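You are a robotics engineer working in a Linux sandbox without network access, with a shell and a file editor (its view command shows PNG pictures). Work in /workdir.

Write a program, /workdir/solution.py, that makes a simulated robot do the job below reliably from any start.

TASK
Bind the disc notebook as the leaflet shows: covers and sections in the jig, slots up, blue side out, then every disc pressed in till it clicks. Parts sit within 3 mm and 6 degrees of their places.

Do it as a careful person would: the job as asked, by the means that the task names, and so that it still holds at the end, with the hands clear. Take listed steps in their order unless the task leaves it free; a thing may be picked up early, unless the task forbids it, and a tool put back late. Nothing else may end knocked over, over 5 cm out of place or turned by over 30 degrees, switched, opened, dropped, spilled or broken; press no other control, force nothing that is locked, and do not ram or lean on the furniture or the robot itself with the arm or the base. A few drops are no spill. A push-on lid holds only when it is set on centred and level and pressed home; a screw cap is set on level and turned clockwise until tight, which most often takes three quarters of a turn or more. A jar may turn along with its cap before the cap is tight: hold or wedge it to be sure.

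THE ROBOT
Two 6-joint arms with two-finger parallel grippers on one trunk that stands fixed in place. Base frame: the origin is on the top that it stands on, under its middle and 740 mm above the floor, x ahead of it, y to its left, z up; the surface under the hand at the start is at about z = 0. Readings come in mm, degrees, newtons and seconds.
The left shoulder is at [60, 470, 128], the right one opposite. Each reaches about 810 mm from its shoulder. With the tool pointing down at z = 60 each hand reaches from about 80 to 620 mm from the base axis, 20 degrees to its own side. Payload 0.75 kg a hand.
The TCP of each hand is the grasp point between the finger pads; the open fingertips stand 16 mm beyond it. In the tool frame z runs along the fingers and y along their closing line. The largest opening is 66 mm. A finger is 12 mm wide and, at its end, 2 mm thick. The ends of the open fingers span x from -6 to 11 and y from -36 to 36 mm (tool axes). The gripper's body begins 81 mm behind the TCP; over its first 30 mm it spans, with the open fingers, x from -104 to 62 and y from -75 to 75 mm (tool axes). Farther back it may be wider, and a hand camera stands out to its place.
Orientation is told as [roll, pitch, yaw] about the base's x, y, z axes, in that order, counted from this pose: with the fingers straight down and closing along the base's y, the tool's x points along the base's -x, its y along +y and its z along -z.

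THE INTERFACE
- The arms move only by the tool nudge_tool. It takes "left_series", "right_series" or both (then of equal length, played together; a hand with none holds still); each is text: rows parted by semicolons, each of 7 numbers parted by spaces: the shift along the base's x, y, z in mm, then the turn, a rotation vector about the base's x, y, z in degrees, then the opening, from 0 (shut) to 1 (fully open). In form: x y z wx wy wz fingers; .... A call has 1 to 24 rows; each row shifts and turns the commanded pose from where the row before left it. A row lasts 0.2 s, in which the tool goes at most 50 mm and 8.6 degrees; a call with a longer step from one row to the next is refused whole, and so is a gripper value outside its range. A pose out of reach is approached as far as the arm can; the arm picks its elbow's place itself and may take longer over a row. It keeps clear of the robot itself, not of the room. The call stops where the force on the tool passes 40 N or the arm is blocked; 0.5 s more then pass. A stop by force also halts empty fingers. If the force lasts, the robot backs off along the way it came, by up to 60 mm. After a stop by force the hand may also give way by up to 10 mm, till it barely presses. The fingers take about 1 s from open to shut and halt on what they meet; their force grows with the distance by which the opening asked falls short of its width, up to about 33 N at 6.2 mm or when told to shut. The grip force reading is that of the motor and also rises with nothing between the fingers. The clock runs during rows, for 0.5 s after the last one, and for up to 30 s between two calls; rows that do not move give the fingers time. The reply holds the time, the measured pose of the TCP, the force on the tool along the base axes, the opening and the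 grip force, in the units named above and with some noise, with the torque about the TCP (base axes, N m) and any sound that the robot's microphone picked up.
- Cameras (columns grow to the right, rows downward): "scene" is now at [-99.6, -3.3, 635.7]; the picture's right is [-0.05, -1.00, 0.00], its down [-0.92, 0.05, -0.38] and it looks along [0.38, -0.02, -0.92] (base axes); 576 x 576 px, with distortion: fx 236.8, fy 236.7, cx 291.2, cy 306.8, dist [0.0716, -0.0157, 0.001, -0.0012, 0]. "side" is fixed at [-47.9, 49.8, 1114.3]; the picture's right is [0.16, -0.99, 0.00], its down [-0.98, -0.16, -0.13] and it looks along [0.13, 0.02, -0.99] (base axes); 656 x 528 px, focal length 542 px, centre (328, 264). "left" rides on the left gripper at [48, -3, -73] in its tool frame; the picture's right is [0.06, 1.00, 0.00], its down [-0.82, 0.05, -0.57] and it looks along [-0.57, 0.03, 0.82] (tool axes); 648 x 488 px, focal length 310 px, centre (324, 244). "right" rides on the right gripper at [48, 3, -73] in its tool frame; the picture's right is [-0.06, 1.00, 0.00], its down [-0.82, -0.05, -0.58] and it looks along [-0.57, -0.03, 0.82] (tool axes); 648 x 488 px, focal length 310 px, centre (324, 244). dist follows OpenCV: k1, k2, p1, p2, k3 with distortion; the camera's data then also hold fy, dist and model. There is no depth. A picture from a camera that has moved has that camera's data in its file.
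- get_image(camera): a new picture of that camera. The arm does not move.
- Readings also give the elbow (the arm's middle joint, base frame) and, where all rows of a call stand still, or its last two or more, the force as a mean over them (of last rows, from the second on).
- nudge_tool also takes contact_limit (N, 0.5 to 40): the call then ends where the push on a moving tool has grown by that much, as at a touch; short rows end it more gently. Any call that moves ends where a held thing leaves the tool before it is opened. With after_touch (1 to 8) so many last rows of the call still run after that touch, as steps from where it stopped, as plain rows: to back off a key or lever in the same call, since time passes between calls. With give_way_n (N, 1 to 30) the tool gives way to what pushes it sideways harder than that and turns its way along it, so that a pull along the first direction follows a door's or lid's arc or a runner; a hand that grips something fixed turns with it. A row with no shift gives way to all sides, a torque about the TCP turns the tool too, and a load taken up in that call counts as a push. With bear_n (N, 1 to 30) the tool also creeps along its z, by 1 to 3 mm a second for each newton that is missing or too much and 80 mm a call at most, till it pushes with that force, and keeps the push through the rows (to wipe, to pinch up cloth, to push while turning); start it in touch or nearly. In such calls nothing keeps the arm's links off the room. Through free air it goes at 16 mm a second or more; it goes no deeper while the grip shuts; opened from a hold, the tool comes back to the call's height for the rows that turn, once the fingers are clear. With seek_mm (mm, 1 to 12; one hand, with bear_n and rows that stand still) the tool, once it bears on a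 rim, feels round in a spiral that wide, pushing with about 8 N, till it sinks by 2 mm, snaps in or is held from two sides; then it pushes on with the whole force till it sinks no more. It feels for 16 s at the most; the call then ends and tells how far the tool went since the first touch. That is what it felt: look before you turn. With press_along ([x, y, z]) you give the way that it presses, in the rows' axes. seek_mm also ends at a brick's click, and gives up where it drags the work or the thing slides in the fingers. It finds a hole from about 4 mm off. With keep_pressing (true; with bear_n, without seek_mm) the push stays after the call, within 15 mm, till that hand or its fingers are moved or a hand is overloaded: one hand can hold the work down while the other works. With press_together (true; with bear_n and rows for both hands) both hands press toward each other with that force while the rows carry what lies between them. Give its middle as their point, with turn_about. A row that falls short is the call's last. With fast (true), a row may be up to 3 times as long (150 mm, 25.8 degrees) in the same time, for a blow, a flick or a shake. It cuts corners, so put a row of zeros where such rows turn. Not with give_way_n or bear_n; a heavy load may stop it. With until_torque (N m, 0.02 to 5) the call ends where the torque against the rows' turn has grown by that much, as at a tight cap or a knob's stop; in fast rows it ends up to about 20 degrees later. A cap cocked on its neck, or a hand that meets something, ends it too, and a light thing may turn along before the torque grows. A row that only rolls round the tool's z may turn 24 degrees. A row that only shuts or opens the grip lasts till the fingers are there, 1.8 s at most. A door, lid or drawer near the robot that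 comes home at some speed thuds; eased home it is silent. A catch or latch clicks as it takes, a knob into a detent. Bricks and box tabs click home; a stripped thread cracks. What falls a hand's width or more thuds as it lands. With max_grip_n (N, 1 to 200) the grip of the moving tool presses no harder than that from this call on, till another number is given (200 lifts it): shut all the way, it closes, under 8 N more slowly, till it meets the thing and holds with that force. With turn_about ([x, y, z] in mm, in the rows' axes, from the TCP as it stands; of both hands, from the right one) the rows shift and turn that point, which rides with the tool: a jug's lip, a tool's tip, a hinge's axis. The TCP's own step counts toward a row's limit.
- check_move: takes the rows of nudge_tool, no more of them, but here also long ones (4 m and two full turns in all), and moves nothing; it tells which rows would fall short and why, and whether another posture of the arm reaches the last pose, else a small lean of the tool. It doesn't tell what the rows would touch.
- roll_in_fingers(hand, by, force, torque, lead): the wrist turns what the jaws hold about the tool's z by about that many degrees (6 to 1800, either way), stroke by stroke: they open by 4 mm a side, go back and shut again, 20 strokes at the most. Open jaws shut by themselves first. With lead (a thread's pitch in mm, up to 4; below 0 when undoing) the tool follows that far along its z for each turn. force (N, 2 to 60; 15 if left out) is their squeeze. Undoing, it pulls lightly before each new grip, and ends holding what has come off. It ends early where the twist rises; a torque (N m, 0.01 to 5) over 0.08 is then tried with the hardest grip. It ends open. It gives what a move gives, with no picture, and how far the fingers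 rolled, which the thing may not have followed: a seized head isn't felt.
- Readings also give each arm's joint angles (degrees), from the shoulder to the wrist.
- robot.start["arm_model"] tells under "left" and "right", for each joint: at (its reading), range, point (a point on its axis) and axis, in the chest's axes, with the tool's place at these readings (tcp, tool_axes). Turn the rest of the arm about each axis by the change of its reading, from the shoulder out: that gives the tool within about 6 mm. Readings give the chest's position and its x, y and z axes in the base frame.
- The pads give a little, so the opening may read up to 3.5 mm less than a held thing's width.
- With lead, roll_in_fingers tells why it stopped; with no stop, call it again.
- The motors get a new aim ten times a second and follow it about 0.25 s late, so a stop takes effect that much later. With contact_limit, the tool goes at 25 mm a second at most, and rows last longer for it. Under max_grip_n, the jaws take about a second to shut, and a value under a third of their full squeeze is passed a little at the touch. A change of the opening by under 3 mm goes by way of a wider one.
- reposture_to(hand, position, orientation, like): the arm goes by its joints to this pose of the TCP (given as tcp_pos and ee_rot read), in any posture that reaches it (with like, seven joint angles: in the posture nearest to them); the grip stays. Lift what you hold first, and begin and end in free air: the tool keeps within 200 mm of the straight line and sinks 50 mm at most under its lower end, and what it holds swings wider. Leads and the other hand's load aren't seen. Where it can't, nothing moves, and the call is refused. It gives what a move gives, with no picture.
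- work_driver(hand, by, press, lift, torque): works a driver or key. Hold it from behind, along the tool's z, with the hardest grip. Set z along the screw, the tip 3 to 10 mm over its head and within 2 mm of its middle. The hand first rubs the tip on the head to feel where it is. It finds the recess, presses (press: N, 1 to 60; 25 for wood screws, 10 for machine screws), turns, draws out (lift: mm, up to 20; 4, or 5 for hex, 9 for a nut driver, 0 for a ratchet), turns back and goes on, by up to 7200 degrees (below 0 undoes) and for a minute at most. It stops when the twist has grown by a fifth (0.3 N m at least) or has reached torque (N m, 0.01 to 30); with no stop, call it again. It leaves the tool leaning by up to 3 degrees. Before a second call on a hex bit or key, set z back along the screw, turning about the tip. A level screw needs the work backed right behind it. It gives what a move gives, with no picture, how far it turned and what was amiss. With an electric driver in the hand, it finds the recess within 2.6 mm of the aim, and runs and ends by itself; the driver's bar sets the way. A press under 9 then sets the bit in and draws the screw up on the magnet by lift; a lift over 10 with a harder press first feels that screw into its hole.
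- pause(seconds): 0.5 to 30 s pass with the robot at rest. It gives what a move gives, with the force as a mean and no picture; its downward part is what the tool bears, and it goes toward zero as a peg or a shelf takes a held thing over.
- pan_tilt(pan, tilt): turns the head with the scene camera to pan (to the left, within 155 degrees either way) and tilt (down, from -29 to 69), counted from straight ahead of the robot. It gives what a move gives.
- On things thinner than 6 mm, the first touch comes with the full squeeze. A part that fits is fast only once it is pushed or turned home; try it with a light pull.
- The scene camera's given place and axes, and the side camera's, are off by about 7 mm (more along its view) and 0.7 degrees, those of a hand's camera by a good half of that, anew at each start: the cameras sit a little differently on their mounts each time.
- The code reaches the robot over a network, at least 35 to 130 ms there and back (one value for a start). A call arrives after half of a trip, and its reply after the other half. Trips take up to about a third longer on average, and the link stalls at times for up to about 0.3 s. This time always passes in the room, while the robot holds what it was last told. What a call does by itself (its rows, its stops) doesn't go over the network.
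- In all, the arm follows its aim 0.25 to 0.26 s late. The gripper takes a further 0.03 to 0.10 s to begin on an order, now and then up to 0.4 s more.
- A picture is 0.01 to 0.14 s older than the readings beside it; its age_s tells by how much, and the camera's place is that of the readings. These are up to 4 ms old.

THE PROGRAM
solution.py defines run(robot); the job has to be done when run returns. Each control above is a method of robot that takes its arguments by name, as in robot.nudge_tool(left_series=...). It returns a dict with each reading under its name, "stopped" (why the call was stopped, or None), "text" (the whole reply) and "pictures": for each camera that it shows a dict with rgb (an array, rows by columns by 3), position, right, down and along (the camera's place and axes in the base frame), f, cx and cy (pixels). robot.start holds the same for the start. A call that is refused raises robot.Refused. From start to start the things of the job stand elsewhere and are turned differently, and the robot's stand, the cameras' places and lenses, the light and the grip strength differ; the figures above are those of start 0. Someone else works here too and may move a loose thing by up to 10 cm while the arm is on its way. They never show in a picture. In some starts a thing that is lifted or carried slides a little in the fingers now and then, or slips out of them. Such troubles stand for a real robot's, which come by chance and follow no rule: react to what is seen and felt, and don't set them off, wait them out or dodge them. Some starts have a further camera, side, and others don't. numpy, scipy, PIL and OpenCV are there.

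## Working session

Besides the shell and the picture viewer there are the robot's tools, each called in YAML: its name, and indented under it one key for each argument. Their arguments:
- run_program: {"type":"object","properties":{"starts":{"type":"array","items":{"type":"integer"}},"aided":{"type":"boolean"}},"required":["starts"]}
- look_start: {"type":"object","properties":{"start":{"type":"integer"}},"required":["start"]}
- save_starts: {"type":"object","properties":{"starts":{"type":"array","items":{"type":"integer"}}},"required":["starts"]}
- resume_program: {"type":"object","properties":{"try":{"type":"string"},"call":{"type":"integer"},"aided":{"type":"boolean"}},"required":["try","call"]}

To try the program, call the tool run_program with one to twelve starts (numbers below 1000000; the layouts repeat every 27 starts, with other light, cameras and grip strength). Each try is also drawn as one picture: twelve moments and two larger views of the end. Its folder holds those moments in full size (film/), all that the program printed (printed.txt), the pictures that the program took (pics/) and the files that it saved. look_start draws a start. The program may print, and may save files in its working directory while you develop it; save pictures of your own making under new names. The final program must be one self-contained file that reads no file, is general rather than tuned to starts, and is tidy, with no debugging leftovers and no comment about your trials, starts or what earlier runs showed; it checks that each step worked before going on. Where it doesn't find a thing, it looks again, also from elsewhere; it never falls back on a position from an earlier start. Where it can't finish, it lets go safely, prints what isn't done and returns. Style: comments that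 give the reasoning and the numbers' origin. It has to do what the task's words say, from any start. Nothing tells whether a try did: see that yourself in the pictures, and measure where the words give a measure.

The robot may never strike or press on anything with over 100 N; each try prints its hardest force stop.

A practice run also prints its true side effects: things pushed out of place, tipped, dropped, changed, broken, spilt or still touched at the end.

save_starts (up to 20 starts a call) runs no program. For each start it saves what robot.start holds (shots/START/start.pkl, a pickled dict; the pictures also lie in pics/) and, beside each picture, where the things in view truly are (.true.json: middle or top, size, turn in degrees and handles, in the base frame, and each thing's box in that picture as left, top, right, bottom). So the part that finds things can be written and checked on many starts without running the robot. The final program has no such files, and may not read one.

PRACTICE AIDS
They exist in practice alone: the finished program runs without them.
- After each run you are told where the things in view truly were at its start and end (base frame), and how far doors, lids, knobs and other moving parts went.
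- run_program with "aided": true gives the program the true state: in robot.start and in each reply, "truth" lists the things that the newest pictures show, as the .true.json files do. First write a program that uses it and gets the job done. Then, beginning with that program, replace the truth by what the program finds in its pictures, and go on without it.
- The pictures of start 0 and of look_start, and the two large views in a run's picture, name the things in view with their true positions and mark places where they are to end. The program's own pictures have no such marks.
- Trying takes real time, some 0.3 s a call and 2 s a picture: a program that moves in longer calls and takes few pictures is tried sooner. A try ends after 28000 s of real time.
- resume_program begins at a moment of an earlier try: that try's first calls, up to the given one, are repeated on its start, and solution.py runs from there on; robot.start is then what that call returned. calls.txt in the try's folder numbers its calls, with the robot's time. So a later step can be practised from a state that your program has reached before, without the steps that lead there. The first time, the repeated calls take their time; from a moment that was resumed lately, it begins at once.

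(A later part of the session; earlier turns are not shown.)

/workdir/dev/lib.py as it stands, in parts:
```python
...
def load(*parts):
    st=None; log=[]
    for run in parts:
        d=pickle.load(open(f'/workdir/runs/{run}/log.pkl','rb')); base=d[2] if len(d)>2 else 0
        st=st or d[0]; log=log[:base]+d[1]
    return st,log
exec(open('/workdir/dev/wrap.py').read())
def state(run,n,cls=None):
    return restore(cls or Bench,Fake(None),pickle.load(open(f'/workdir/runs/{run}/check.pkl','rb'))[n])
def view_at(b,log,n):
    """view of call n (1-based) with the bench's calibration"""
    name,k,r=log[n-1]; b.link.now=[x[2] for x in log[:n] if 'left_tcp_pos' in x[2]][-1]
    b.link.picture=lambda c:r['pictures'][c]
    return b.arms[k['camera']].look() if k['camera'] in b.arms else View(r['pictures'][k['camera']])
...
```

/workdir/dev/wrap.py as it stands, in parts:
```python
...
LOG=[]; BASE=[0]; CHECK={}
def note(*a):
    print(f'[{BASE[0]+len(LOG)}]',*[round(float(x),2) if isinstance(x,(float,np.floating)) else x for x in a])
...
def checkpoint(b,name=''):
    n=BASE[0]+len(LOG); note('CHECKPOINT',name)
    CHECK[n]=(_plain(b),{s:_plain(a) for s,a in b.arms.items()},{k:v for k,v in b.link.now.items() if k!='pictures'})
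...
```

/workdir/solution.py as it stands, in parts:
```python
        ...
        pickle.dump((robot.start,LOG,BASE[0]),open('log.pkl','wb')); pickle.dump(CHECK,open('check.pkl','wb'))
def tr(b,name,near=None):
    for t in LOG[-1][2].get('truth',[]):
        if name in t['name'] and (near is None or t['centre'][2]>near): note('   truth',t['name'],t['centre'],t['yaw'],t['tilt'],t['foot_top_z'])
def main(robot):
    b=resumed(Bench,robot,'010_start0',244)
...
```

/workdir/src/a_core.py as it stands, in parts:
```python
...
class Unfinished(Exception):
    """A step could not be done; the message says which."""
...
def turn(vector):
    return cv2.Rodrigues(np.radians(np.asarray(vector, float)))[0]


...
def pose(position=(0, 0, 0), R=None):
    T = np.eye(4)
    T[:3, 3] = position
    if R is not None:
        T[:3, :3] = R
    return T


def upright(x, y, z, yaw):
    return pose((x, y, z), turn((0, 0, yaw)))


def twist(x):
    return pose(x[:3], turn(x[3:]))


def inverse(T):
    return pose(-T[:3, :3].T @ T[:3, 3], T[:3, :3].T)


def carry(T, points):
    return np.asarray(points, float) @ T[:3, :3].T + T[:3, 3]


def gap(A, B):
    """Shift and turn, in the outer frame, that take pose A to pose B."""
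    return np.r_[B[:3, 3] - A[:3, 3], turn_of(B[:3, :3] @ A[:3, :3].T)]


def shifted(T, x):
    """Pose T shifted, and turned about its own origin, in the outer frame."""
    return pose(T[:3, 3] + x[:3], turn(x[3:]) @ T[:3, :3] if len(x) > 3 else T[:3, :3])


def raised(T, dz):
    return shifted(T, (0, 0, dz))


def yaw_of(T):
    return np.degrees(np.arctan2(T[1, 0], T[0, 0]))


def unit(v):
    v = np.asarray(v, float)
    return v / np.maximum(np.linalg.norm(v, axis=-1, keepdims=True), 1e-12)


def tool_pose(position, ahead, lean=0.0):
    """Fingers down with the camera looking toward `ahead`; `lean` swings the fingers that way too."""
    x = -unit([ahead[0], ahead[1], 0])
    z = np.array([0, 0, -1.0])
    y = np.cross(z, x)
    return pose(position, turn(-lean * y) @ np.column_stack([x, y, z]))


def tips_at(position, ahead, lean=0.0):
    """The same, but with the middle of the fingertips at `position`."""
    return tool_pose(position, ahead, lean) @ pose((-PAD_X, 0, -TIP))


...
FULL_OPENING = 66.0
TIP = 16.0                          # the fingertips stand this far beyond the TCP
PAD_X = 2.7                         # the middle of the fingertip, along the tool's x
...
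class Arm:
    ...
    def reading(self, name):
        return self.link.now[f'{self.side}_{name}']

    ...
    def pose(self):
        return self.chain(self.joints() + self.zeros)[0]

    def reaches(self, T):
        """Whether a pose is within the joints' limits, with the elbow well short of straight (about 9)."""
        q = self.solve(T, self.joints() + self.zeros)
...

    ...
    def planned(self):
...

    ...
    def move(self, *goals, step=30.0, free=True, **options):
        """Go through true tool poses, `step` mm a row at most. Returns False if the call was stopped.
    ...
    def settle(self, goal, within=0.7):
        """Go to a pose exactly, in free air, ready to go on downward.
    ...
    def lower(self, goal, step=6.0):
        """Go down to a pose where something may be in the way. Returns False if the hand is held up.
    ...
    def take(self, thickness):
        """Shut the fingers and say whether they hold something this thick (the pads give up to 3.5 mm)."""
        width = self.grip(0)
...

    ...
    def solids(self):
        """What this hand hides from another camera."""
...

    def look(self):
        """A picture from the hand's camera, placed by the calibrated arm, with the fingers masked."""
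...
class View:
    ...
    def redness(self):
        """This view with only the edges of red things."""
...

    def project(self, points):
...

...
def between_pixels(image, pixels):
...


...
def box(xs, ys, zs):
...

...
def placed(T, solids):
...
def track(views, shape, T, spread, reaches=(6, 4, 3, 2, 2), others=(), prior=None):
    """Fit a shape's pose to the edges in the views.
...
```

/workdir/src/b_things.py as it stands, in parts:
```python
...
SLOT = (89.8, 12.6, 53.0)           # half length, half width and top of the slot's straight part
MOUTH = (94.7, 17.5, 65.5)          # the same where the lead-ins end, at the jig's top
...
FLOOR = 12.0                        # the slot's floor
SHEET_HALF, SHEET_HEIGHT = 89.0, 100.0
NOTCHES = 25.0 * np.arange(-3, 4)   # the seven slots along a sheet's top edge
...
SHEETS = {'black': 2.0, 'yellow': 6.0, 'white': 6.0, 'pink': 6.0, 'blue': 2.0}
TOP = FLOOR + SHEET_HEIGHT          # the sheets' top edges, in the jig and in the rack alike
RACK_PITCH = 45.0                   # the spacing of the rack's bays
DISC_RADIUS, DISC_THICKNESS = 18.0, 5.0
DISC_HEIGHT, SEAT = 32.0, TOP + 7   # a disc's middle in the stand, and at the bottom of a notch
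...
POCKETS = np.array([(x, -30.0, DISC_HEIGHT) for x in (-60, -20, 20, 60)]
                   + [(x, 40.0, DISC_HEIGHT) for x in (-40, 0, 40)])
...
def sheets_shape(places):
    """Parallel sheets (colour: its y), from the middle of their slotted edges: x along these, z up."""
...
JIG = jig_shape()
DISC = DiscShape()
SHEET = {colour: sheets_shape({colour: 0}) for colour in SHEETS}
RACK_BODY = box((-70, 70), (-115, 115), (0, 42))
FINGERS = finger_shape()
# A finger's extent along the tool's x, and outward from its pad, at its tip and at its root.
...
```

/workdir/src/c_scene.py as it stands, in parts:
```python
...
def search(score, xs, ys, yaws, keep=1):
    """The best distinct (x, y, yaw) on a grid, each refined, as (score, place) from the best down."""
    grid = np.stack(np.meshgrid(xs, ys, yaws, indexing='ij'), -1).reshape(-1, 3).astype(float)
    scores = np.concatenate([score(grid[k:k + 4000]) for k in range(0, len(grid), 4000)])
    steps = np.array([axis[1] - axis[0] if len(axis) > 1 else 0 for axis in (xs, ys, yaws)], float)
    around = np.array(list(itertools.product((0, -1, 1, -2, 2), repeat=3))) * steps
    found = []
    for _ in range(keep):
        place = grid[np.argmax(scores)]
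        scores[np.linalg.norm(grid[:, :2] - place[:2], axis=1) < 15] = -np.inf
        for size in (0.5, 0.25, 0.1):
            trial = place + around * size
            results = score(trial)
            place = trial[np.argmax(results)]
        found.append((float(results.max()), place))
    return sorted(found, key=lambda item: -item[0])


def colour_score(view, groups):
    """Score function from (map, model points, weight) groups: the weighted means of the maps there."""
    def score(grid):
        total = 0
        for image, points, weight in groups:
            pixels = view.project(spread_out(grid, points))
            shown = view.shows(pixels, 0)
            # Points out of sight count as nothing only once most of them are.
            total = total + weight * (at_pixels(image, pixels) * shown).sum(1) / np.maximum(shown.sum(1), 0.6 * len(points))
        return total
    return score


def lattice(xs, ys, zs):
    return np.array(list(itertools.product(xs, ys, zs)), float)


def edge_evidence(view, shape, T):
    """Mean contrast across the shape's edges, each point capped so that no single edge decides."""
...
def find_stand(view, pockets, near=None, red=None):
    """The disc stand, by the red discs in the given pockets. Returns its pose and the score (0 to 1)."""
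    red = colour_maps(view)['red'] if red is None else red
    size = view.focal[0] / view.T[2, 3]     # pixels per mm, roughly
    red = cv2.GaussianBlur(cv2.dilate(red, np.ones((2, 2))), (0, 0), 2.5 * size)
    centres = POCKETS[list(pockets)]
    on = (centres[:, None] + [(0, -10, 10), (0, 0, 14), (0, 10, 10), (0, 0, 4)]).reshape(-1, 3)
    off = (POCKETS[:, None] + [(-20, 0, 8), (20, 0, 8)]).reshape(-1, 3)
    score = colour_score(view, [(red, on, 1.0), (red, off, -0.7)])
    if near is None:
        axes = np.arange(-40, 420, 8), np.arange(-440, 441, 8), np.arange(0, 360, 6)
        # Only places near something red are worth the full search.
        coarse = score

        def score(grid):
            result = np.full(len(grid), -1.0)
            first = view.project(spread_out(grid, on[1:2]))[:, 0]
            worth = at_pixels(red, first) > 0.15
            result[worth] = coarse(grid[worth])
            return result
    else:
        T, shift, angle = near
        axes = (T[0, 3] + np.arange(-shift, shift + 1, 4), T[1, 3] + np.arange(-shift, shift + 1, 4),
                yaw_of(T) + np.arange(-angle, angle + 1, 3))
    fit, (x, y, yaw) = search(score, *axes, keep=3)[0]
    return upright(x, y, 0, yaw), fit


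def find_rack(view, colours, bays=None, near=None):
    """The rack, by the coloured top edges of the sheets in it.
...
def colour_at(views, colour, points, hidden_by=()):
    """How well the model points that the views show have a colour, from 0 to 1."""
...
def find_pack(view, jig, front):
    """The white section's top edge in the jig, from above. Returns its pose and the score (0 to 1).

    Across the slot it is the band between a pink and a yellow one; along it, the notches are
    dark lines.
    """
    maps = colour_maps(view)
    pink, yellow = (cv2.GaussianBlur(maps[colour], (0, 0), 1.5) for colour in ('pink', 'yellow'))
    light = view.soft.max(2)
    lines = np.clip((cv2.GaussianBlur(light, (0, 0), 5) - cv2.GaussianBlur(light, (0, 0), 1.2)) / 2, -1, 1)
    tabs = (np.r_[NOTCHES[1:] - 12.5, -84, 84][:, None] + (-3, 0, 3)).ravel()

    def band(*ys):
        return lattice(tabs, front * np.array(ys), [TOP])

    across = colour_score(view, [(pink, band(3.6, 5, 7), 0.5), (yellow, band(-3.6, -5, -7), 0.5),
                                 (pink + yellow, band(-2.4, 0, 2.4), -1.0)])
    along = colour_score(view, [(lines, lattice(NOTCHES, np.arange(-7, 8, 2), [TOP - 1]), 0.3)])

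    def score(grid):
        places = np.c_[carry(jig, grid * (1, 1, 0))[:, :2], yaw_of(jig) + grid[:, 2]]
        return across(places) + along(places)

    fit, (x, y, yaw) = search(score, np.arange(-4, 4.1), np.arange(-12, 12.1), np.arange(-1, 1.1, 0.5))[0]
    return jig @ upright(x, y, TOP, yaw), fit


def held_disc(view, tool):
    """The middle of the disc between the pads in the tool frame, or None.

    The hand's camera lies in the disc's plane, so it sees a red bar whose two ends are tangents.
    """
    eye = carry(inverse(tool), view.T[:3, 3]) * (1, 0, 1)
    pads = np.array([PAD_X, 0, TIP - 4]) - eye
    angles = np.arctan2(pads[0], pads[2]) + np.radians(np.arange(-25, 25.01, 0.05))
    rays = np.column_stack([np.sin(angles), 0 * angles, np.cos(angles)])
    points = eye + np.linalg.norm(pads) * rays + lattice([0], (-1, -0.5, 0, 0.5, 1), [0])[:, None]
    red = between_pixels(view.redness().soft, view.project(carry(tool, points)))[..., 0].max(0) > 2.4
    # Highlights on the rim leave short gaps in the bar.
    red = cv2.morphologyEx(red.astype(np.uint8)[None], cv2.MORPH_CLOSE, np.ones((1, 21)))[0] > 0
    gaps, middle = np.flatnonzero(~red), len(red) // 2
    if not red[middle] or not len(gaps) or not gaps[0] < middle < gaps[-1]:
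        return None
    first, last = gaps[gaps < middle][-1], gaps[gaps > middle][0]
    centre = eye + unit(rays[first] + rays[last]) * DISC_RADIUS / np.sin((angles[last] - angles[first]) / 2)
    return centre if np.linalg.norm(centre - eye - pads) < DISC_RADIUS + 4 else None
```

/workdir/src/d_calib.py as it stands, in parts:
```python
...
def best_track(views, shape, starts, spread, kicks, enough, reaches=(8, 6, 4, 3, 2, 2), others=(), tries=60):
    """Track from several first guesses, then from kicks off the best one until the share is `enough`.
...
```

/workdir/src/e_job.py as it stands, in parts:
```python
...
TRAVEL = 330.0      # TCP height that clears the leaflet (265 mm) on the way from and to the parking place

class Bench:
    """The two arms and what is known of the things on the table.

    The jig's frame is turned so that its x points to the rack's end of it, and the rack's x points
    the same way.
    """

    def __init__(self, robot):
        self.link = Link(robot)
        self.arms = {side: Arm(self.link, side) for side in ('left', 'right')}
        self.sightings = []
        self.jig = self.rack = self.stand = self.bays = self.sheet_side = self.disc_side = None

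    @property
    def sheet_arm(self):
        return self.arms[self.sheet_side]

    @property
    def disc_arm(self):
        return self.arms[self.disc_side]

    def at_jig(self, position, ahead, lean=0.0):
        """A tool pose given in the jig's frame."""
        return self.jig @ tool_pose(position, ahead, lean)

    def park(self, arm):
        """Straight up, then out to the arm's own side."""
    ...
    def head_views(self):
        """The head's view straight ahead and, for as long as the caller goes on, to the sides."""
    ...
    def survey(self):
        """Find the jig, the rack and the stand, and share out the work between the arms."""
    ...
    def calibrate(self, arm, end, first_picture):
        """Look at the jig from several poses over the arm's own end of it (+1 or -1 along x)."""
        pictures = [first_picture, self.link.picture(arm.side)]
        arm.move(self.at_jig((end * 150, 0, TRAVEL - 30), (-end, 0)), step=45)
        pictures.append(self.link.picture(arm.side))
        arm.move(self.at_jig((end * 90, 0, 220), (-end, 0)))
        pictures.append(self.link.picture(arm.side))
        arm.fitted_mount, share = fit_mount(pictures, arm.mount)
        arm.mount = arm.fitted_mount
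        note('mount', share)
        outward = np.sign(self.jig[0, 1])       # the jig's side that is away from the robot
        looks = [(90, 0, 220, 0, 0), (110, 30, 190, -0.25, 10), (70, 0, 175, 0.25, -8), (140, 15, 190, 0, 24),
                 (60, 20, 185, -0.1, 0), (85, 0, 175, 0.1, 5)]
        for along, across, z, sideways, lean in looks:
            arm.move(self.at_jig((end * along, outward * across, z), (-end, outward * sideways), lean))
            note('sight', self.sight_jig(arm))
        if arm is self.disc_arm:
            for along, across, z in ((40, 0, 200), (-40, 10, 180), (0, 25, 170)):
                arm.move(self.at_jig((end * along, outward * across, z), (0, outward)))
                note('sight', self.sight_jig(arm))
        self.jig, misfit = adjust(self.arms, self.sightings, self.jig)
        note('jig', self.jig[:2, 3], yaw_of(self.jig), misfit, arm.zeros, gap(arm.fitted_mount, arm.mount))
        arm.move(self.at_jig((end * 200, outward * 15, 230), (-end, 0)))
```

View /workdir/pics/z.png

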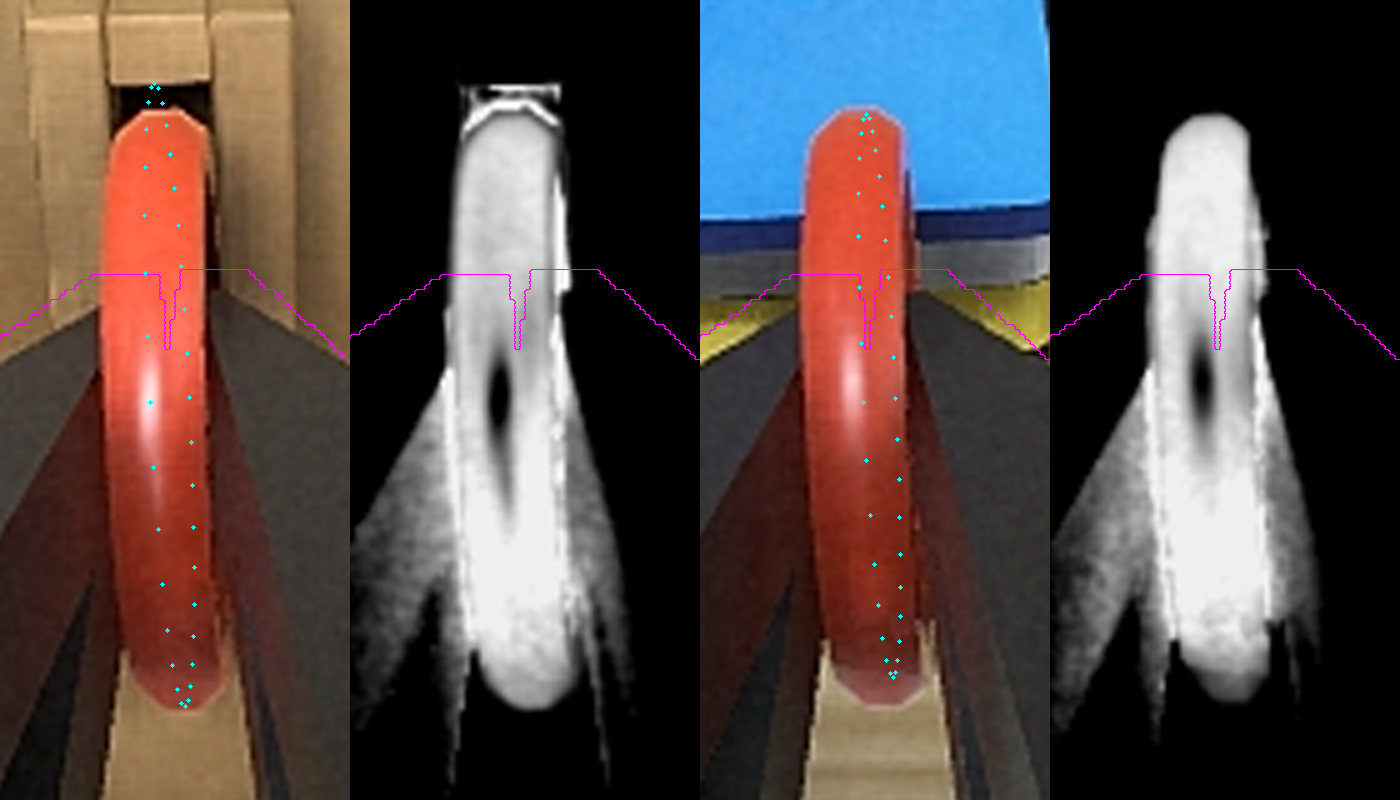

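```bash
cd /workdir; python3 - <<'E'
s=open('src/c_scene.py').read()
i=s.index('def held_disc')
s=s[:i]+'''def held_disc(view, tool):
    """The middle of the disc between the pads in the tool frame, or None.

    The hand's camera lies in the disc's plane, so it sees a red bar whose two ends are tangents.
    """
    eye = carry(inverse(tool), view.T[:3, 3]) * (1, 0, 1)
    pads = np.array([PAD_X, 0, TIP - 4]) - eye
    angles = np.arctan2(pads[0], pads[2]) + np.radians(np.arange(-25, 25.01, 0.05))    # 4 to a pixel
    rays = np.column_stack([np.sin(angles), 0 * angles, np.cos(angles)])
    points = eye + np.linalg.norm(pads) * rays + lattice([0], (-0.6, -0.3, 0, 0.3, 0.6), [0])[:, None]
    colours = between_pixels(view.soft, view.project(carry(tool, points))).mean(0)
    # Highlights on the rim leave short gaps in the bar.
    red = (colours[:, 0] > 1.3 * colours[:, 1:].max(1) + 0.3).astype(np.uint8)
    gaps = np.flatnonzero(cv2.morphologyEx(red[None], cv2.MORPH_CLOSE, np.ones((1, 101)))[0] == 0)
    steps, middle = np.arange(len(rays)), len(rays) // 2
    if middle in gaps or not len(gaps) or not gaps[0] < middle < gaps[-1]:
        return None
    # The rim mirrors its background, so the true end is the strong edge near where the red ends.
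    slope = np.linalg.norm(np.roll(colours, 2, 0) - np.roll(colours, -2, 0), axis=1)
    first, last = (np.argmax(slope * np.exp(-((steps - end) / 30) ** 2))
                   for end in (gaps[gaps < middle][-1], gaps[gaps > middle][0]))
    centre = eye + unit(rays[first] + rays[last]) * DISC_RADIUS / np.sin(max(angles[last] - angles[first], 0.01) / 2)
    return centre if np.linalg.norm(centre - eye - pads) < DISC_RADIUS + 4 else None
'''
open('src/c_scene.py','w').write(s)

s=open('src/e_job.py').read()
s=s.replace('''        self.jig = self.rack = self.stand = self.bays = self.sheet_side = self.disc_side = None
''','''        self.jig = self.rack = self.stand = self.bays = self.sheet_side = self.disc_side = None
        self.front = None                       # the side of the jig (+1 or -1 along y) that blue will face
        self.watch = np.eye(4)                  # corrects the watching hand's camera to the jig
        self.stacked = []
        self.pockets = list(range(len(POCKETS)))
        self.bound = []
        self.drift = np.zeros(3)                # how far pressing has led the hand astray so far
''')
s=s.replace('''        outward = np.sign(self.jig[0, 1])       # the jig's side that is away from the robot
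''','''        outward = self.outward
''')
s=s.replace('''    def at_jig(self''','''    @property
    def outward(self):
        """The jig's side (+1 or -1 along y) that is away from the robot."""
        return np.sign(self.jig[0, 1])

    def at_jig(self''')
open('src/e_job.py','w').write(s)
E
cat > src/f_sheets.py <<'E'

    # ---------------------------------------------------------------- sheets

    def in_rack(self):
        return [colour for colour in SHEETS if colour not in self.stacked]

    def bay(self, colour):
        return self.rack @ pose((0, RACK_PITCH * self.bays[colour], TOP))

    def sight_sheet(self, colour):
        """Look at a sheet in the rack from both sides. Returns its pose, or None if it is not there."""
        arm, left, views, starts = self.sheet_arm, self.in_rack(), [], [raised(self.rack, TOP)]
        for side in (18, -18):
            arm.move(self.bay(colour) @ tool_pose((60, side, 83), (-1, 0)))
            views.append(arm.look())
            starts.append(raised(find_rack(views[-1], left, self.bays, (self.rack, 24, 8))[0], TOP))
        # The sheets as a whole give the rack's place; one may then lean by 2 degrees in its bay.
        whole = best_track(views, sheets_shape({c: RACK_PITCH * self.bays[c] for c in left}), starts,
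                           (6, 6, 1.5, 0.3, 0.5, 3), (3, 3, 1, 0, 0, 1), 0.8, tries=10,
                           others=placed(self.rack, [RACK_BODY]))
        note('rack', whole.T[:3, 3], yaw_of(whole.T), whole.share)
        if whole.share < 0.45:
            return None
        self.rack = upright(*whole.T[:2, 3], 0, yaw_of(whole.T))
        others = placed(self.rack, [RACK_BODY]) + [solid for c in left if c != colour
                                                   for solid in placed(self.bay(c), SHEET[c].solids)]
        fit = best_track(views, SHEET[colour], [self.bay(colour)], (3, 3, 1, 2, 0.5, 0.7), (2, 2, 0, 1, 0, 0.3),
                         0.85, others=others, tries=12)
        match = colour_at(views, colour, carry(fit.T, TABS))
        note(colour, gap(np.eye(4), inverse(self.bay(colour)) @ fit.T), fit.share, match)
        if fit.share < 0.55 or match < 0.3:
            return None
        if self.front is None:
            cover = self.bay('blue')
            side = np.sign(carry(inverse(cover), views[0].T[:3, 3])[1])
            face = carry(cover, lattice(np.arange(-80, 81, 10), [1.5 * side], (-15, -25, -35)))
            between = [solid for c in left for solid in placed(self.bay(c), SHEET[c].solids)]
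            self.front = side if colour_at(views[:1], 'blue', face, between) > 0.4 else -side
            note('front', self.front, colour_at(views[:1], 'blue', face, between))
        return upright(*fit.T[:3, 3], yaw_of(fit.T))

    def seek_rack(self):
        """Find the rack again, from the head, after someone has moved it."""
        self.park(self.sheet_arm)
        for view in self.head_views():
            rack, _, fit = find_rack(view, self.in_rack(), self.bays, (self.rack, 120, 40))
            note('seek rack', rack[:2, 3], yaw_of(rack), fit)
            if fit > 0.35:
                self.rack = rack
                break
        self.sheet_arm.move(self.rack @ tool_pose((60, 0, TRAVEL - 50), (-1, 0)), step=45)

    def hover_over_sheet(self, colour):
        """Bring the open fingers just above a sheet in the rack. Returns the pose in which to grip it."""
        arm = self.sheet_arm
        for _ in range(5):
            arm.opening = FULL_OPENING
            sheet = self.sight_sheet(colour)
            if sheet is None:
                self.seek_rack()
                continue
            arm.opening = 36            # passes between the neighbours, 45 mm to either side
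            arm.move(raised(sheet, 60) @ SHEET_GRIP)
            arm.settle(raised(sheet, 32) @ SHEET_GRIP, 1.0)
            view = arm.look()
            fit = track([view], SHEET[colour], sheet, (1, 2, 1, 2, 0.5, 0.7), others=placed(self.rack, [RACK_BODY]))
            note('last look', gap(sheet, fit.T), fit.share, colour_at([view], colour, carry(fit.T, TABS)))
            if fit.share > 0.4 and colour_at([view], colour, carry(fit.T, TABS)) > 0.3:
                return sheet @ SHEET_GRIP
            arm.move(raised(sheet, 90) @ SHEET_GRIP)
        raise Unfinished(f'the {colour} sheet was not found')

    def take_sheet(self, colour):
        arm = self.sheet_arm
        for _ in range(3):
            grip = self.hover_over_sheet(colour)
            if arm.lower(grip, step=10) and arm.take(SHEETS[colour]):
                note('taken', gap(grip, arm.pose()), arm.held_width)
                return arm.move(raised(grip, 45), raised(grip, CARRY - FLOOR), step=25)
            note('missed', arm.reading('opening'))
            arm.grip(36)
            arm.move(raised(grip, 90))
        raise Unfinished(f'the {colour} sheet could not be gripped')

    def take_post(self):
        """Put the disc hand where its camera sees the jig's front, and tie that camera to the jig."""
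        arm, side = self.disc_arm, self.front
        arm.move(self.at_jig((-200, 150 * side, 230), (4, -3 * side), 10),
                 self.at_jig((-200, 150 * side, 115), (4, -3 * side), 27))
        fit = best_track([arm.look()], JIG, [self.jig], (5, 5, 5, 1.5, 1.5, 1.5), (3, 3, 3, 0.5, 0.5, 0.5), 0.72,
                         tries=20)
        note('post', gap(self.jig, fit.T), fit.share)
        self.watch = self.jig @ inverse(fit.T) if fit.share > 0.55 else np.eye(4)

    def watch_sheet(self, colour, starts, spread, kicks):
        """Track a sheet at the jig in a new picture from the watching hand."""
        view = self.disc_arm.look()
        view.T = self.watch @ view.T
        return best_track([view], SHEET[colour], starts, spread, kicks, 0.85, tries=25,
                          others=self.sheet_arm.solids()[:2] + placed(self.jig, JIG.solids))

    def sheet_grip(self, colour, grip):
        """The tool's pose on the held sheet as it is now: it can slide and turn between the pads."""
        expected = self.sheet_arm.pose() @ inverse(grip)
        fit = self.watch_sheet(colour, [expected], (10, 0.8, 10, 0.8, 10, 0.8), (5, 0, 5, 0, 5, 0))
        change = gap(np.eye(4), inverse(expected) @ fit.T)
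        note('in hand', change, fit.share)
        return inverse(twist(change * (1, 0, 1, 0, 1, 0))) @ grip if fit.share > 0.6 else grip

    def in_slot(self, y, z, lean=0.0):
        """A sheet's pose with its lower edge at y (toward the front) and z, leaning back by `lean`."""
        return self.jig @ pose((0, self.front * y, z), turn((self.front * lean, 0, 0))) @ pose((0, 0, SHEET_HEIGHT))

    def insert_sheet(self, colour):
        """Carry the held sheet to the jig and set it in front of the others."""
        arm, thickness, grip = self.sheet_arm, SHEETS[colour], SHEET_GRIP
        behind = sum(SHEETS[c] for c in self.stacked)
        tight, room = behind + thickness / 2 - SLOT[1], 2 * SLOT[1] - behind - thickness
        if behind:
            # It is let go where the rear fingertip is still above the sheets behind it.
            y, lean, drop = tight + min(0.7 * room, 6.5), 0.7, GRIP_DEPTH + 1
        else:
            # The first cover is too thin to stand, so it is left leaning on the rear wall.
            y, lean, drop = tight + 4.5, 3.5, 2
        # Across first and then along the slot, which keeps well away from the robot's post.
        along = max(carry(inverse(self.jig), arm.pose()[:3, 3])[0], 150)
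        above = self.in_slot(tight + 9, CARRY)
        arm.move(above @ pose((along, 0, 0)) @ grip, above @ grip, step=25)
        for _ in range(3):
            grip = self.sheet_grip(colour, grip)
            arm.settle(self.in_slot(tight + 9, TOP + 8) @ grip, 1.0)
            if arm.lower(self.in_slot(tight + 8, TOP - 14) @ grip, 9):
                arm.move(self.in_slot(y + 1, MOUTH[2] + 16) @ grip, step=12)
                grip = self.sheet_grip(colour, grip)
                arm.settle(self.in_slot(y, MOUTH[2] + 7) @ grip)
                depth = carry(grip, (PAD_X, 0, TIP))[2] + GRIP_DEPTH if behind else 0
                arm.lower(self.in_slot(y, FLOOR + drop - depth, lean) @ grip)
                low = carry(arm.pose() @ inverse(grip), (0, 0, -SHEET_HEIGHT))[2]
                note('lowered', gap(arm.planned(), arm.pose()), arm.reading('contact_force'), low)
                if low < SLOT[2] - 6:
                    arm.grip(thickness + 7)
                    arm.move(raised(arm.planned(), GRIP_DEPTH + 22), step=10)
                    self.stacked.append(colour)
                    return
            note('held up')
            arm.move(raised(arm.planned(), CARRY - carry(arm.planned() @ inverse(grip), (0, 0, -SHEET_HEIGHT))[2]),
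                     above @ grip, step=15)
        raise Unfinished(f'the {colour} sheet would not go into the jig')

    def square_up(self, y):
        """Pinch the sheets in the jig together, which stands them upright with their middle at y."""
        arm = self.sheet_arm
        pinch = self.in_slot(y, FLOOR - 8) @ SHEET_GRIP
        arm.opening = FULL_OPENING
        arm.move(raised(pinch, 50))
        arm.lower(raised(pinch, 8), 9)
        arm.settle(pinch, 0.5)
        note('pinch', gap(pinch, arm.pose()), arm.grip(0), gap(pinch, arm.pose()))
        arm.grip(0)
        arm.grip(sum(SHEETS[c] for c in self.stacked) + 24)
        arm.move(raised(pinch, 55), step=12)

    def press_sheet(self, top):
        """Push down a sheet that has stuck, with the shut fingertips across its top edge."""
        arm = self.sheet_arm
        x, y, _ = carry(inverse(self.jig) @ top, (12.5, 0, 0))
        press = self.jig @ tips_at((x, y, TOP), (0, self.outward))
        height = top[2, 3] - TOP + 15
        arm.opening = 0
        arm.move(raised(arm.planned(), height), raised(press, height + 10))
        arm.settle(raised(press, height))
        arm.move(raised(press, -16), step=4, free=False)        # about 12 N
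        arm.move(raised(press, 45), step=12)

    def seat_sheet(self, colour):
        """Square up the pack, and see that its newest sheet is down and leaves the way in free."""
        pack = sum(SHEETS[c] for c in self.stacked)
        middle = 0.0 if len(self.stacked) == len(SHEETS) else pack / 2 - SLOT[1] + 0.8
        y = middle + (pack - SHEETS[colour]) / 2
        for attempt in range(5):
            if len(self.stacked) > 1:
                self.square_up(middle)
            starts = [self.in_slot(y + dy, FLOOR + dz, lean) for dy, lean in ((0, 0), (3, 6), (0, -5))
                      for dz in (0, 8, 18)]
            fit = self.watch_sheet(colour, starts, (0.7, 3, 5, 3, 1, 0.5), (0, 2, 4, 2, 0, 0))
            x, top_y, top_z = carry(inverse(self.jig), fit.T[:3, 3])
            note('seated', x, self.front * top_y - y, top_z, fit.share)
            if fit.share > 0.5 and top_z > TOP + 3:
                self.press_sheet(fit.T)
            elif fit.share > 0.5 and (self.front * top_y < y + 5 or colour == 'blue'):
                return
            elif len(self.stacked) == 1:
                self.square_up(middle - 2)
        raise Unfinished(f'the {colour} sheet does not stand in its place')

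    def centre_pack(self):
        """Stand the white section over the slot's middle, since the discs take their places from it."""
        arm, aim = self.sheet_arm, 0.0
        for attempt in range(4):
            arm.opening = FULL_OPENING
            arm.move(self.at_jig((85, 0, 190), (-1, 0)))
            top, fit = find_pack(arm.look(), self.jig, self.front)
            y = self.front * carry(inverse(self.jig), top[:3, 3])[1]
            note('pack', y, fit)
            if fit > 0.4 and abs(y) < 1.3 + 0.3 * attempt:
                return
            aim = np.clip(aim - 0.3 * y, -2.5, 2.5)
            self.square_up(aim)

    def stack_sheets(self):
        for colour in self.in_rack():
            if self.front is None:
                self.sight_sheet(colour)
                self.take_post()
            self.take_sheet(colour)
            self.insert_sheet(colour)
            self.seat_sheet(colour)
            checkpoint(self, colour)
        self.centre_pack()
        checkpoint(self, 'centred')
E
cat > src/g_discs.py <<'E'

    # ----------------------------------------------------------------- discs

    def pocket(self, number):
        """A disc's pose in the stand, turned so that its y points away from the robot."""
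        T = self.stand @ pose(POCKETS[number])
        return T if T[0, 1] > 0 else T @ upright(0, 0, 0, 180)

    def sight_disc(self, number):
        """Look at a disc in the stand from both sides. Returns its pose, or None if it is not there."""
        arm, views = self.disc_arm, []
        for side in (25, -25):
            arm.move(self.pocket(number) @ tool_pose((side, 22, 100), (0, 1)))
            views.append(arm.look())
            stand, fit = find_stand(views[-1], self.pockets, (self.stand, 20, 9))
            note('stand', stand[:2, 3], yaw_of(stand), fit)
            if fit < 0.6:
                return None
            self.stand = stand
        fit = best_track([view.redness() for view in views], DISC, [self.pocket(number)], (5, 5, 2, 0.01, 4, 3),
                         (2, 2, 1, 0, 2, 1), 0.85, others=self.around_disc(number), tries=10)
        note('disc', number, gap(self.pocket(number), fit.T), fit.share)
        return upright(*fit.T[:3, 3], yaw_of(fit.T)) if fit.share > 0.55 else None

    def around_disc(self, number):
        return placed(self.stand, [STAND_BODY]) + [solid for other in self.pockets if other != number
                                                   for solid in placed(self.pocket(other), DISC.solids)]

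    def seek_stand(self):
        """Find the stand again, from the head, after someone has moved it."""
        self.park(self.disc_arm)
        for view in self.head_views():
            stand, fit = find_stand(view, self.pockets, (self.stand, 120, 42))
            note('seek stand', stand[:2, 3], yaw_of(stand), fit)
            if fit > 0.6:
                self.stand = stand
                break
        self.disc_arm.move(tool_pose((*self.stand[:2, 3], TRAVEL - 80), (1, 0)), step=45)

    def hover_over_disc(self, number):
        """Bring the open fingers just above a disc in the stand. Returns the pose in which to grip it."""
        arm = self.disc_arm
        for _ in range(5):
            arm.opening = FULL_OPENING
            disc = self.sight_disc(number)
            if disc is None:
                self.seek_stand()
                continue
            arm.opening = 24            # passes between the neighbours, 40 mm to either side
            arm.move(raised(disc, 55) @ disc_grip())
            arm.settle(raised(disc, 28) @ disc_grip(), 1.0)
            fit = track([arm.look().redness()], DISC, disc, (1.5, 1.5, 1, 0.01, 2, 2), others=self.around_disc(number))
            note('last look', gap(disc, fit.T), fit.share)
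            if fit.share > 0.5:
                return disc @ disc_grip()
            arm.move(raised(disc, 80) @ disc_grip())
        raise Unfinished('a disc was not found')

    def take_disc(self):
        arm = self.disc_arm
        for _ in range(3):
            grip = self.hover_over_disc(self.pockets[0])
            if arm.lower(grip, step=8) and arm.take(DISC_THICKNESS):
                note('taken', gap(grip, arm.pose()), arm.held_width)
                self.pockets.pop(0)
                return arm.move(raised(grip, 30), raised(grip, SEAT + 30 - DISC_HEIGHT), step=25)
            note('missed', arm.reading('opening'))
            arm.grip(24)
            arm.move(raised(grip, 80))
        raise Unfinished('a disc could not be gripped')

    def press_disc(self, notch):
        """Carry the held disc along the pack to a notch and press it in until it clicks."""
        arm = self.disc_arm
        turned = upright(0, 0, 0, 0 if self.outward > 0 else 180)
        seat = self.jig @ pose((notch, 0, SEAT)) @ turned
        # The far notches are in reach only with the wrist drawn back toward the robot.
        grip = disc_grip(next((lean for lean in range(0, 25, 4) if arm.reaches(raised(seat, 22) @ disc_grip(lean))), 25))
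        arm.move(self.jig @ pose((-140, 0, SEAT + 30)) @ turned @ grip, raised(seat, 24) @ grip, step=25)
        clicks = self.link.clicks
        for across in (0, 0, 2, -2, 4, -4):
            arm.settle(raised(seat, 20) @ grip, 1.0)
            view, tool = arm.look(), arm.pose()
            centre = held_disc(view, tool)
            top, fit = find_pack(view, self.jig, self.front)
            note('held', centre, 'pack', gap(self.jig, top), fit)
            tr(self, 'binding', 100); tr(self, 'white')
            if centre is not None:
                grip = pose(-grip[:3, :3] @ centre, grip[:3, :3])
            if fit > 0.3:
                seat = top @ pose((notch, 0, SEAT - TOP)) @ turned
            goal = seat @ pose((0, across, 0)) @ grip
            arm.settle(shifted(goal, (0, 0, 15) - self.drift), 0.5)
            note('over', (inverse(self.jig)[:3, :3] @ gap(goal, arm.pose())[:3]))
            for depth in (7, 16):       # about 5 and 14 N
                arm.move(shifted(goal, (0, 0, -depth) - self.drift), step=3, free=False)
                miss = gap(goal, arm.pose())[:3]
                note('press', inverse(self.jig)[:3, :3] @ miss, arm.reading('contact_force'))
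                if self.link.clicks > clicks:
                    break
            if miss[2] < 3:
                self.drift = np.clip(self.drift + 0.6 * miss * (1, 1, 0), -3, 3)
            if self.link.clicks > clicks:
                arm.move(shifted(goal, (0, 0, -2) - self.drift), step=5, free=False)
                arm.grip(16)
                arm.move(raised(arm.planned(), 30), step=8)
                self.bound.append(notch)
                return
            arm.move(raised(goal, 20), step=6)
        raise Unfinished('a disc did not click in')

    def bind_discs(self):
        # From the rack's end, as on the leaflet; no disc then has to pass over another.
        for notch in NOTCHES[::-1]:
            if notch not in self.bound:
                self.take_disc()
                self.press_disc(notch)
                self.disc_arm.move(self.at_jig((-140, 0, SEAT + 50), (0, self.outward)), step=35)
                checkpoint(self, f'disc {len(self.bound)}')
E
python3 - <<'E'
s=open('/workdir/src/e_job.py').read()
s=s.replace('''

class Bench:''','''CARRY = TOP + 14    # a carried sheet's lower edge
GRIP_DEPTH = 18.0   # how far the fingertips reach down a sheet: well past its notches, 11 mm deep
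# The lean keeps the wrist within reach when a sheet is held high over the jig.
SHEET_GRIP = tips_at((0, 0, -GRIP_DEPTH), (-1, 0), 18)


def disc_grip(lean=0.0):
    """The fingertips go 2 mm past a disc's middle, and so stay 5 mm above the sheets."""
    return tips_at((0, 0, -2), (0, 1), lean)


class Bench:''')
open('/workdir/src/e_job.py','w').write(s)
s=open('/workdir/src/b_things.py').read()
s=s.replace('''RACK_BODY = box((-70, 70), (-115, 115), (0, 42))
''','''TABS = lattice(np.r_[-84, NOTCHES[1:] - 12.5, 84], [0], [0])      # a sheet's top edge between its notches
RACK_BODY = box((-70, 70), (-115, 115), (0, 42))
STAND_BODY = box((-85, 85), (-62, 62), (0, 24))
''')
open('/workdir/src/b_things.py','w').write(s)
s=open('/workdir/src/c_scene.py').read()
l='''def lattice(xs, ys, zs):
    return np.array(list(itertools.product(xs, ys, zs)), float)


'''
s=s.replace(l,'').replace("tabs = (np.r_[NOTCHES[1:] - 12.5, -84, 84][:, None] + (-3, 0, 3)).ravel()","tabs = (TABS[:, :1] + (-3, 0, 3)).ravel()")
s=s.replace('''        T, shift, angle = near
        axes = (T[0, 3] + np.arange(-shift, shift + 1, 4), T[1, 3] + np.arange(-shift, shift + 1, 4),
                yaw_of(T) + np.arange(-angle, angle + 1, 3))
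''','''        axes = around(*near)
''').replace('''        T, shift, angle = near
        axes = (T[0, 3] + np.arange(-shift, shift + 1, 4), T[1, 3] + np.arange(-shift, shift + 1, 4),
                yaw_of(T) + np.arange(-angle, angle + 1, 2))
''','''        axes = around(*near)
''').replace('''def colour_score(''','''def around(T, shift, angle):
    """Axes for a search within `shift` mm and `angle` degrees of a pose."""
    steps = np.arange(-shift, shift + 1, 4 if shift < 50 else 6)
    return T[0, 3] + steps, T[1, 3] + steps, yaw_of(T) + np.arange(-angle, angle + 1, 2 if shift < 50 else 4)


def colour_score(''').replace("    around = np.array(list(itertools.product((0, -1, 1, -2, 2), repeat=3))) * steps","    nearby = lattice(*[(0, -1, 1, -2, 2)] * 3) * steps").replace("place + around * size","place + nearby * size")
open('/workdir/src/c_scene.py','w').write(s)
s=open('/workdir/src/a_core.py').read()
s=s.replace("def tool_pose(",l+"def tool_pose(")
open('/workdir/src/a_core.py','w').write(s)
s=open('/workdir/dev/wrap.py').read()
s+='''def tr(b,name,near=None):
    for t in [x for x in LOG if 'truth' in x[2]][-1:] and [x for x in LOG if 'truth' in x[2]][-1][2]['truth']:
        if name in t['name'] and (near is None or t['centre'][2]>near): note('   truth',t['name'],t['centre'],t['yaw'],t['tilt'],t['foot_top_z'])
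'''
open('/workdir/dev/wrap.py','w').write(s)
E
sed -i "s/            note('seated', x, self.front \* top_y - y, top_z, fit.share)/&\n            tr(self, 'cover', 0); tr(self, 'section', 0)/" src/f_sheets.py
sed -i "s/if name in t\['name'\] and (near is None or t\['centre'\]\[2\]>near)/if name in t['name'] and (near is None or t['centre'][2]>near and np.linalg.norm(t['centre'][:2]-b.jig[:2,3])<100)/" dev/wrap.py
cat > dev/m1.py <<'E'
def main(robot):
    b=Bench(robot)
    start=b.survey(); b.calibrate(b.sheet_arm,1,start[b.sheet_side]); b.calibrate(b.disc_arm,-1,start[b.disc_side])
    checkpoint(b,'calibrated')
    b.stack_sheets()
    b.park(b.sheet_arm); b.disc_arm.move(raised(b.disc_arm.planned(),70))
    b.bind_discs()
    b.park(b.disc_arm)
E
cat > dev/t_x.py <<'E'
exec(open('/workdir/dev/lib.py').read())
st,log=load('006_start0','009_start0','010_start0')
b=state('010_start0',244); ims=[]
for n in (238,243):
    v=view_at(b,log,n); tool=b.disc_arm.pose(); print(held_disc(v,tool))
E
python3 dev/t_x.py; dev/mk.sh dev/m1.py
```

```text
[ 3.03  0.00 11.51]
[ 0.36  0.00 15.00]
```

run_program:
  starts: [0]
  aided: true

```text
start 0: the program ran to its end; ended at 604 s after 360 calls; force stops 0; side effects: none; picture: runs/013_start0/film.png
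truly, at the start (base frame, mm): black back cover middle [48.0, 201.0, 62.0], turned -86.0 degrees; yellow leaf section middle [94.0, 204.0, 62.0], turned -86.0 degrees; white leaf section middle [184.0, 210.0, 62.0], turned -86.0 degrees; pink leaf section middle [4.0, 198.0, 62.0], turned -86.0 degrees; blue front cover middle [140.0, 207.0, 62.0], turned -86.0 degrees; binding disc middle [72.0, -222.0, 32.0], turned -111.0 degrees; binding disc middle [58.0, -259.0, 32.0], turned -111.0 degrees; binding disc middle [43.0, -296.0, 32.0], turned -111.0 degrees; binding disc middle [29.0, -334.0, 32.0], turned -111.0 degrees; binding disc middle [130.0, -266.0, 32.0], turned -111.0 degrees; binding disc middle [116.0, -303.0, 32.0], turned -111.0 degrees; binding disc middle [101.0, -340.0, 32.0], turned -111.0 degrees; disc notebook leaflet middle [472.0, -106.0, 133.0], turned -105.0 degrees; disc stand middle [82.0, -290.0, 11.0], turned -111.0 degrees; pen pot middle [560.0, 470.0, 49.0], turned -90.0 degrees; left clip middle [539.0, -453.0, 64.0], turned to -0.0 degrees (shut 0.0, open 100.0)
truly, at the end (base frame, mm): black back cover middle [217.0, -50.0, 62.0], turned -90.0 degrees; yellow leaf section middle [211.0, -50.0, 62.0], turned -90.0 degrees; white leaf section middle [205.0, -50.0, 62.0], turned -90.0 degrees; pink leaf section middle [198.0, -49.0, 62.0], turned -90.0 degrees; blue front cover middle [194.0, -49.0, 62.0], turned -90.0 degrees; binding disc middle [205.0, 25.0, 120.0], turned -90.0 degrees; binding disc middle [205.0, 0.0, 120.0], turned -90.0 degrees; binding disc middle [205.0, -25.0, 120.0], turned -90.0 degrees; binding disc middle [29.0, -336.0, 32.0], turned -111.0 degrees; binding disc middle [130.0, -267.0, 32.0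], turned -111.0 degrees; binding disc middle [115.0, -304.0, 32.0], turned -111.0 degrees; binding disc middle [101.0, -342.0, 32.0], turned -111.0 degrees; disc stand middle [82.0, -292.0, 11.0], turned -111.0 degrees; pen pot middle [560.0, 470.0, 49.0], turned -90.0 degrees; sheet rack middle [94.0, 204.0, 21.0], turned -86.0 degrees
truly, parts that move: left clip turns from 0 (shut) to 100 (open) degrees: -0 at the start, -0 to -0 on the way, -0 at the end
-288.20] -110.8 0.93
[272] stand [  83.20 -286.80] -111.5 0.96
[272] disc 1 [ 1.70 -2.37  0.09  0.04 -0.02  1.34] 0.69
[276] last look [-1.16 -0.16 -0.44  0.35 -0.13 -0.48] 0.75
[279] taken [-0.24 -0.02 -0.01 -0.37  0.04 -0.01] 3.7
[284] held [ 2.39  0.00 14.80] pack [ -0.16   1.00 112.00   0.00   0.00  -0.03] 1.01
[284]    truth binding disc [205.0, 26.0, 120.0] -90.0 3 [101.0, 139.0]
[284]    truth binding disc [205.0, 0.0, 140.0] -90.0 4 [121.0, 159.0]
[284]    truth white leaf section [205.0, -49.0, 62.0] -90.0 0 [12.0, 112.0]
[286] over [ 0.63 -0.28 14.66]
[287] TEXT heard: snap
[287] press [-0.79  0.37  0.30] [1.1, 1.2, 13.4]
[291] CHECKPOINT disc 2
[293] stand [  84.00 -288.20] -110.6 0.93
[295] stand [  83.40 -287.60] -111.4 0.94
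[295] disc 2 [ 1.28 -1.65  0.81 -0.56  0.22  1.29] 0.73
[299] last look [-0.13 -0.37 -0.21  0.86 -0.31  0.45] 0.74
[302] taken [ 0.01 -1.31 -1.37 -0.33 -0.19  0.24] 3.7
[306] held [ 3.08  0.00 13.52] pack [ -0.26   1.35 112.00   0.00   0.00  -0.08] 0.92
[306]    truth binding disc [205.0, 25.0, 120.0] -90.0 3 [101.0, 139.0]
[306]    truth binding disc [205.0, 0.0, 120.0] -90.0 4 [101.0, 139.0]
[306]    truth binding disc [204.0, -25.0, 139.0] -90.0 4 [120.0, 158.0]
[306]    truth white leaf section [205.0, -50.0, 62.0] -90.0 0 [12.0, 112.0]
[310] over [ 0.58 -0.42 14.71]
[311] TEXT heard: snap
[311] press [-1.14  0.03  0.73] [0.0, -1.0, 15.3]
[315] CHECKPOINT disc 3
[317] stand [  82.80 -289.60] -110.4 0.97
[319] stand [  83.60 -288.60] -111.8 0.93
[319] disc 3 [ 2.70 -2.42  0.63 -0.57  0.23  1.83] 0.71
[327] last look [-0.33 -0.13 -0.24  0.34 -0.12 -0.52] 0.77
[328] missed 24.5
[332] stand [  84.20 -290.00] -111.0 0.95
[334] stand [  83.40 -289.00] -111.1 0.91
[334] disc 3 [ 2.01 -0.94  1.82  0.68 -0.26  1.00] 0.65
[342] last look [-0.16  0.04 -0.05 -0.55  0.20 -0.32] 0.61
[343] missed 24.1
[347] stand [  79.40 -288.00] -111.3 0.83
[349] stand [  83.40 -288.60] -111.2 0.91
[349] disc 3 [ 2.15 -1.42 -1.26  2.68 -1.04  1.70] 0.89
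[357] last look [ 0.74 -0.65 -0.34 -0.85  0.30 -1.12] 0.72
[358] missed 24.1
Traceback (most recent call last):
  File "solution.py", line 1415, in run
    try: main(r)
         ~~~~^^^
  File "solution.py", line 1428, in main
    b.bind_discs()
    ~~~~~~~~~~~~^^
  File "solution.py", line 1376, in bind_discs
    self.take_disc()
    ~~~~~~~~~~~~~~^^
  File "solution.py", line 1330, in take_disc
    raise Unfinished('a disc could not be gripped')
<run_path>.Unfinished: a disc could not be gripped
```

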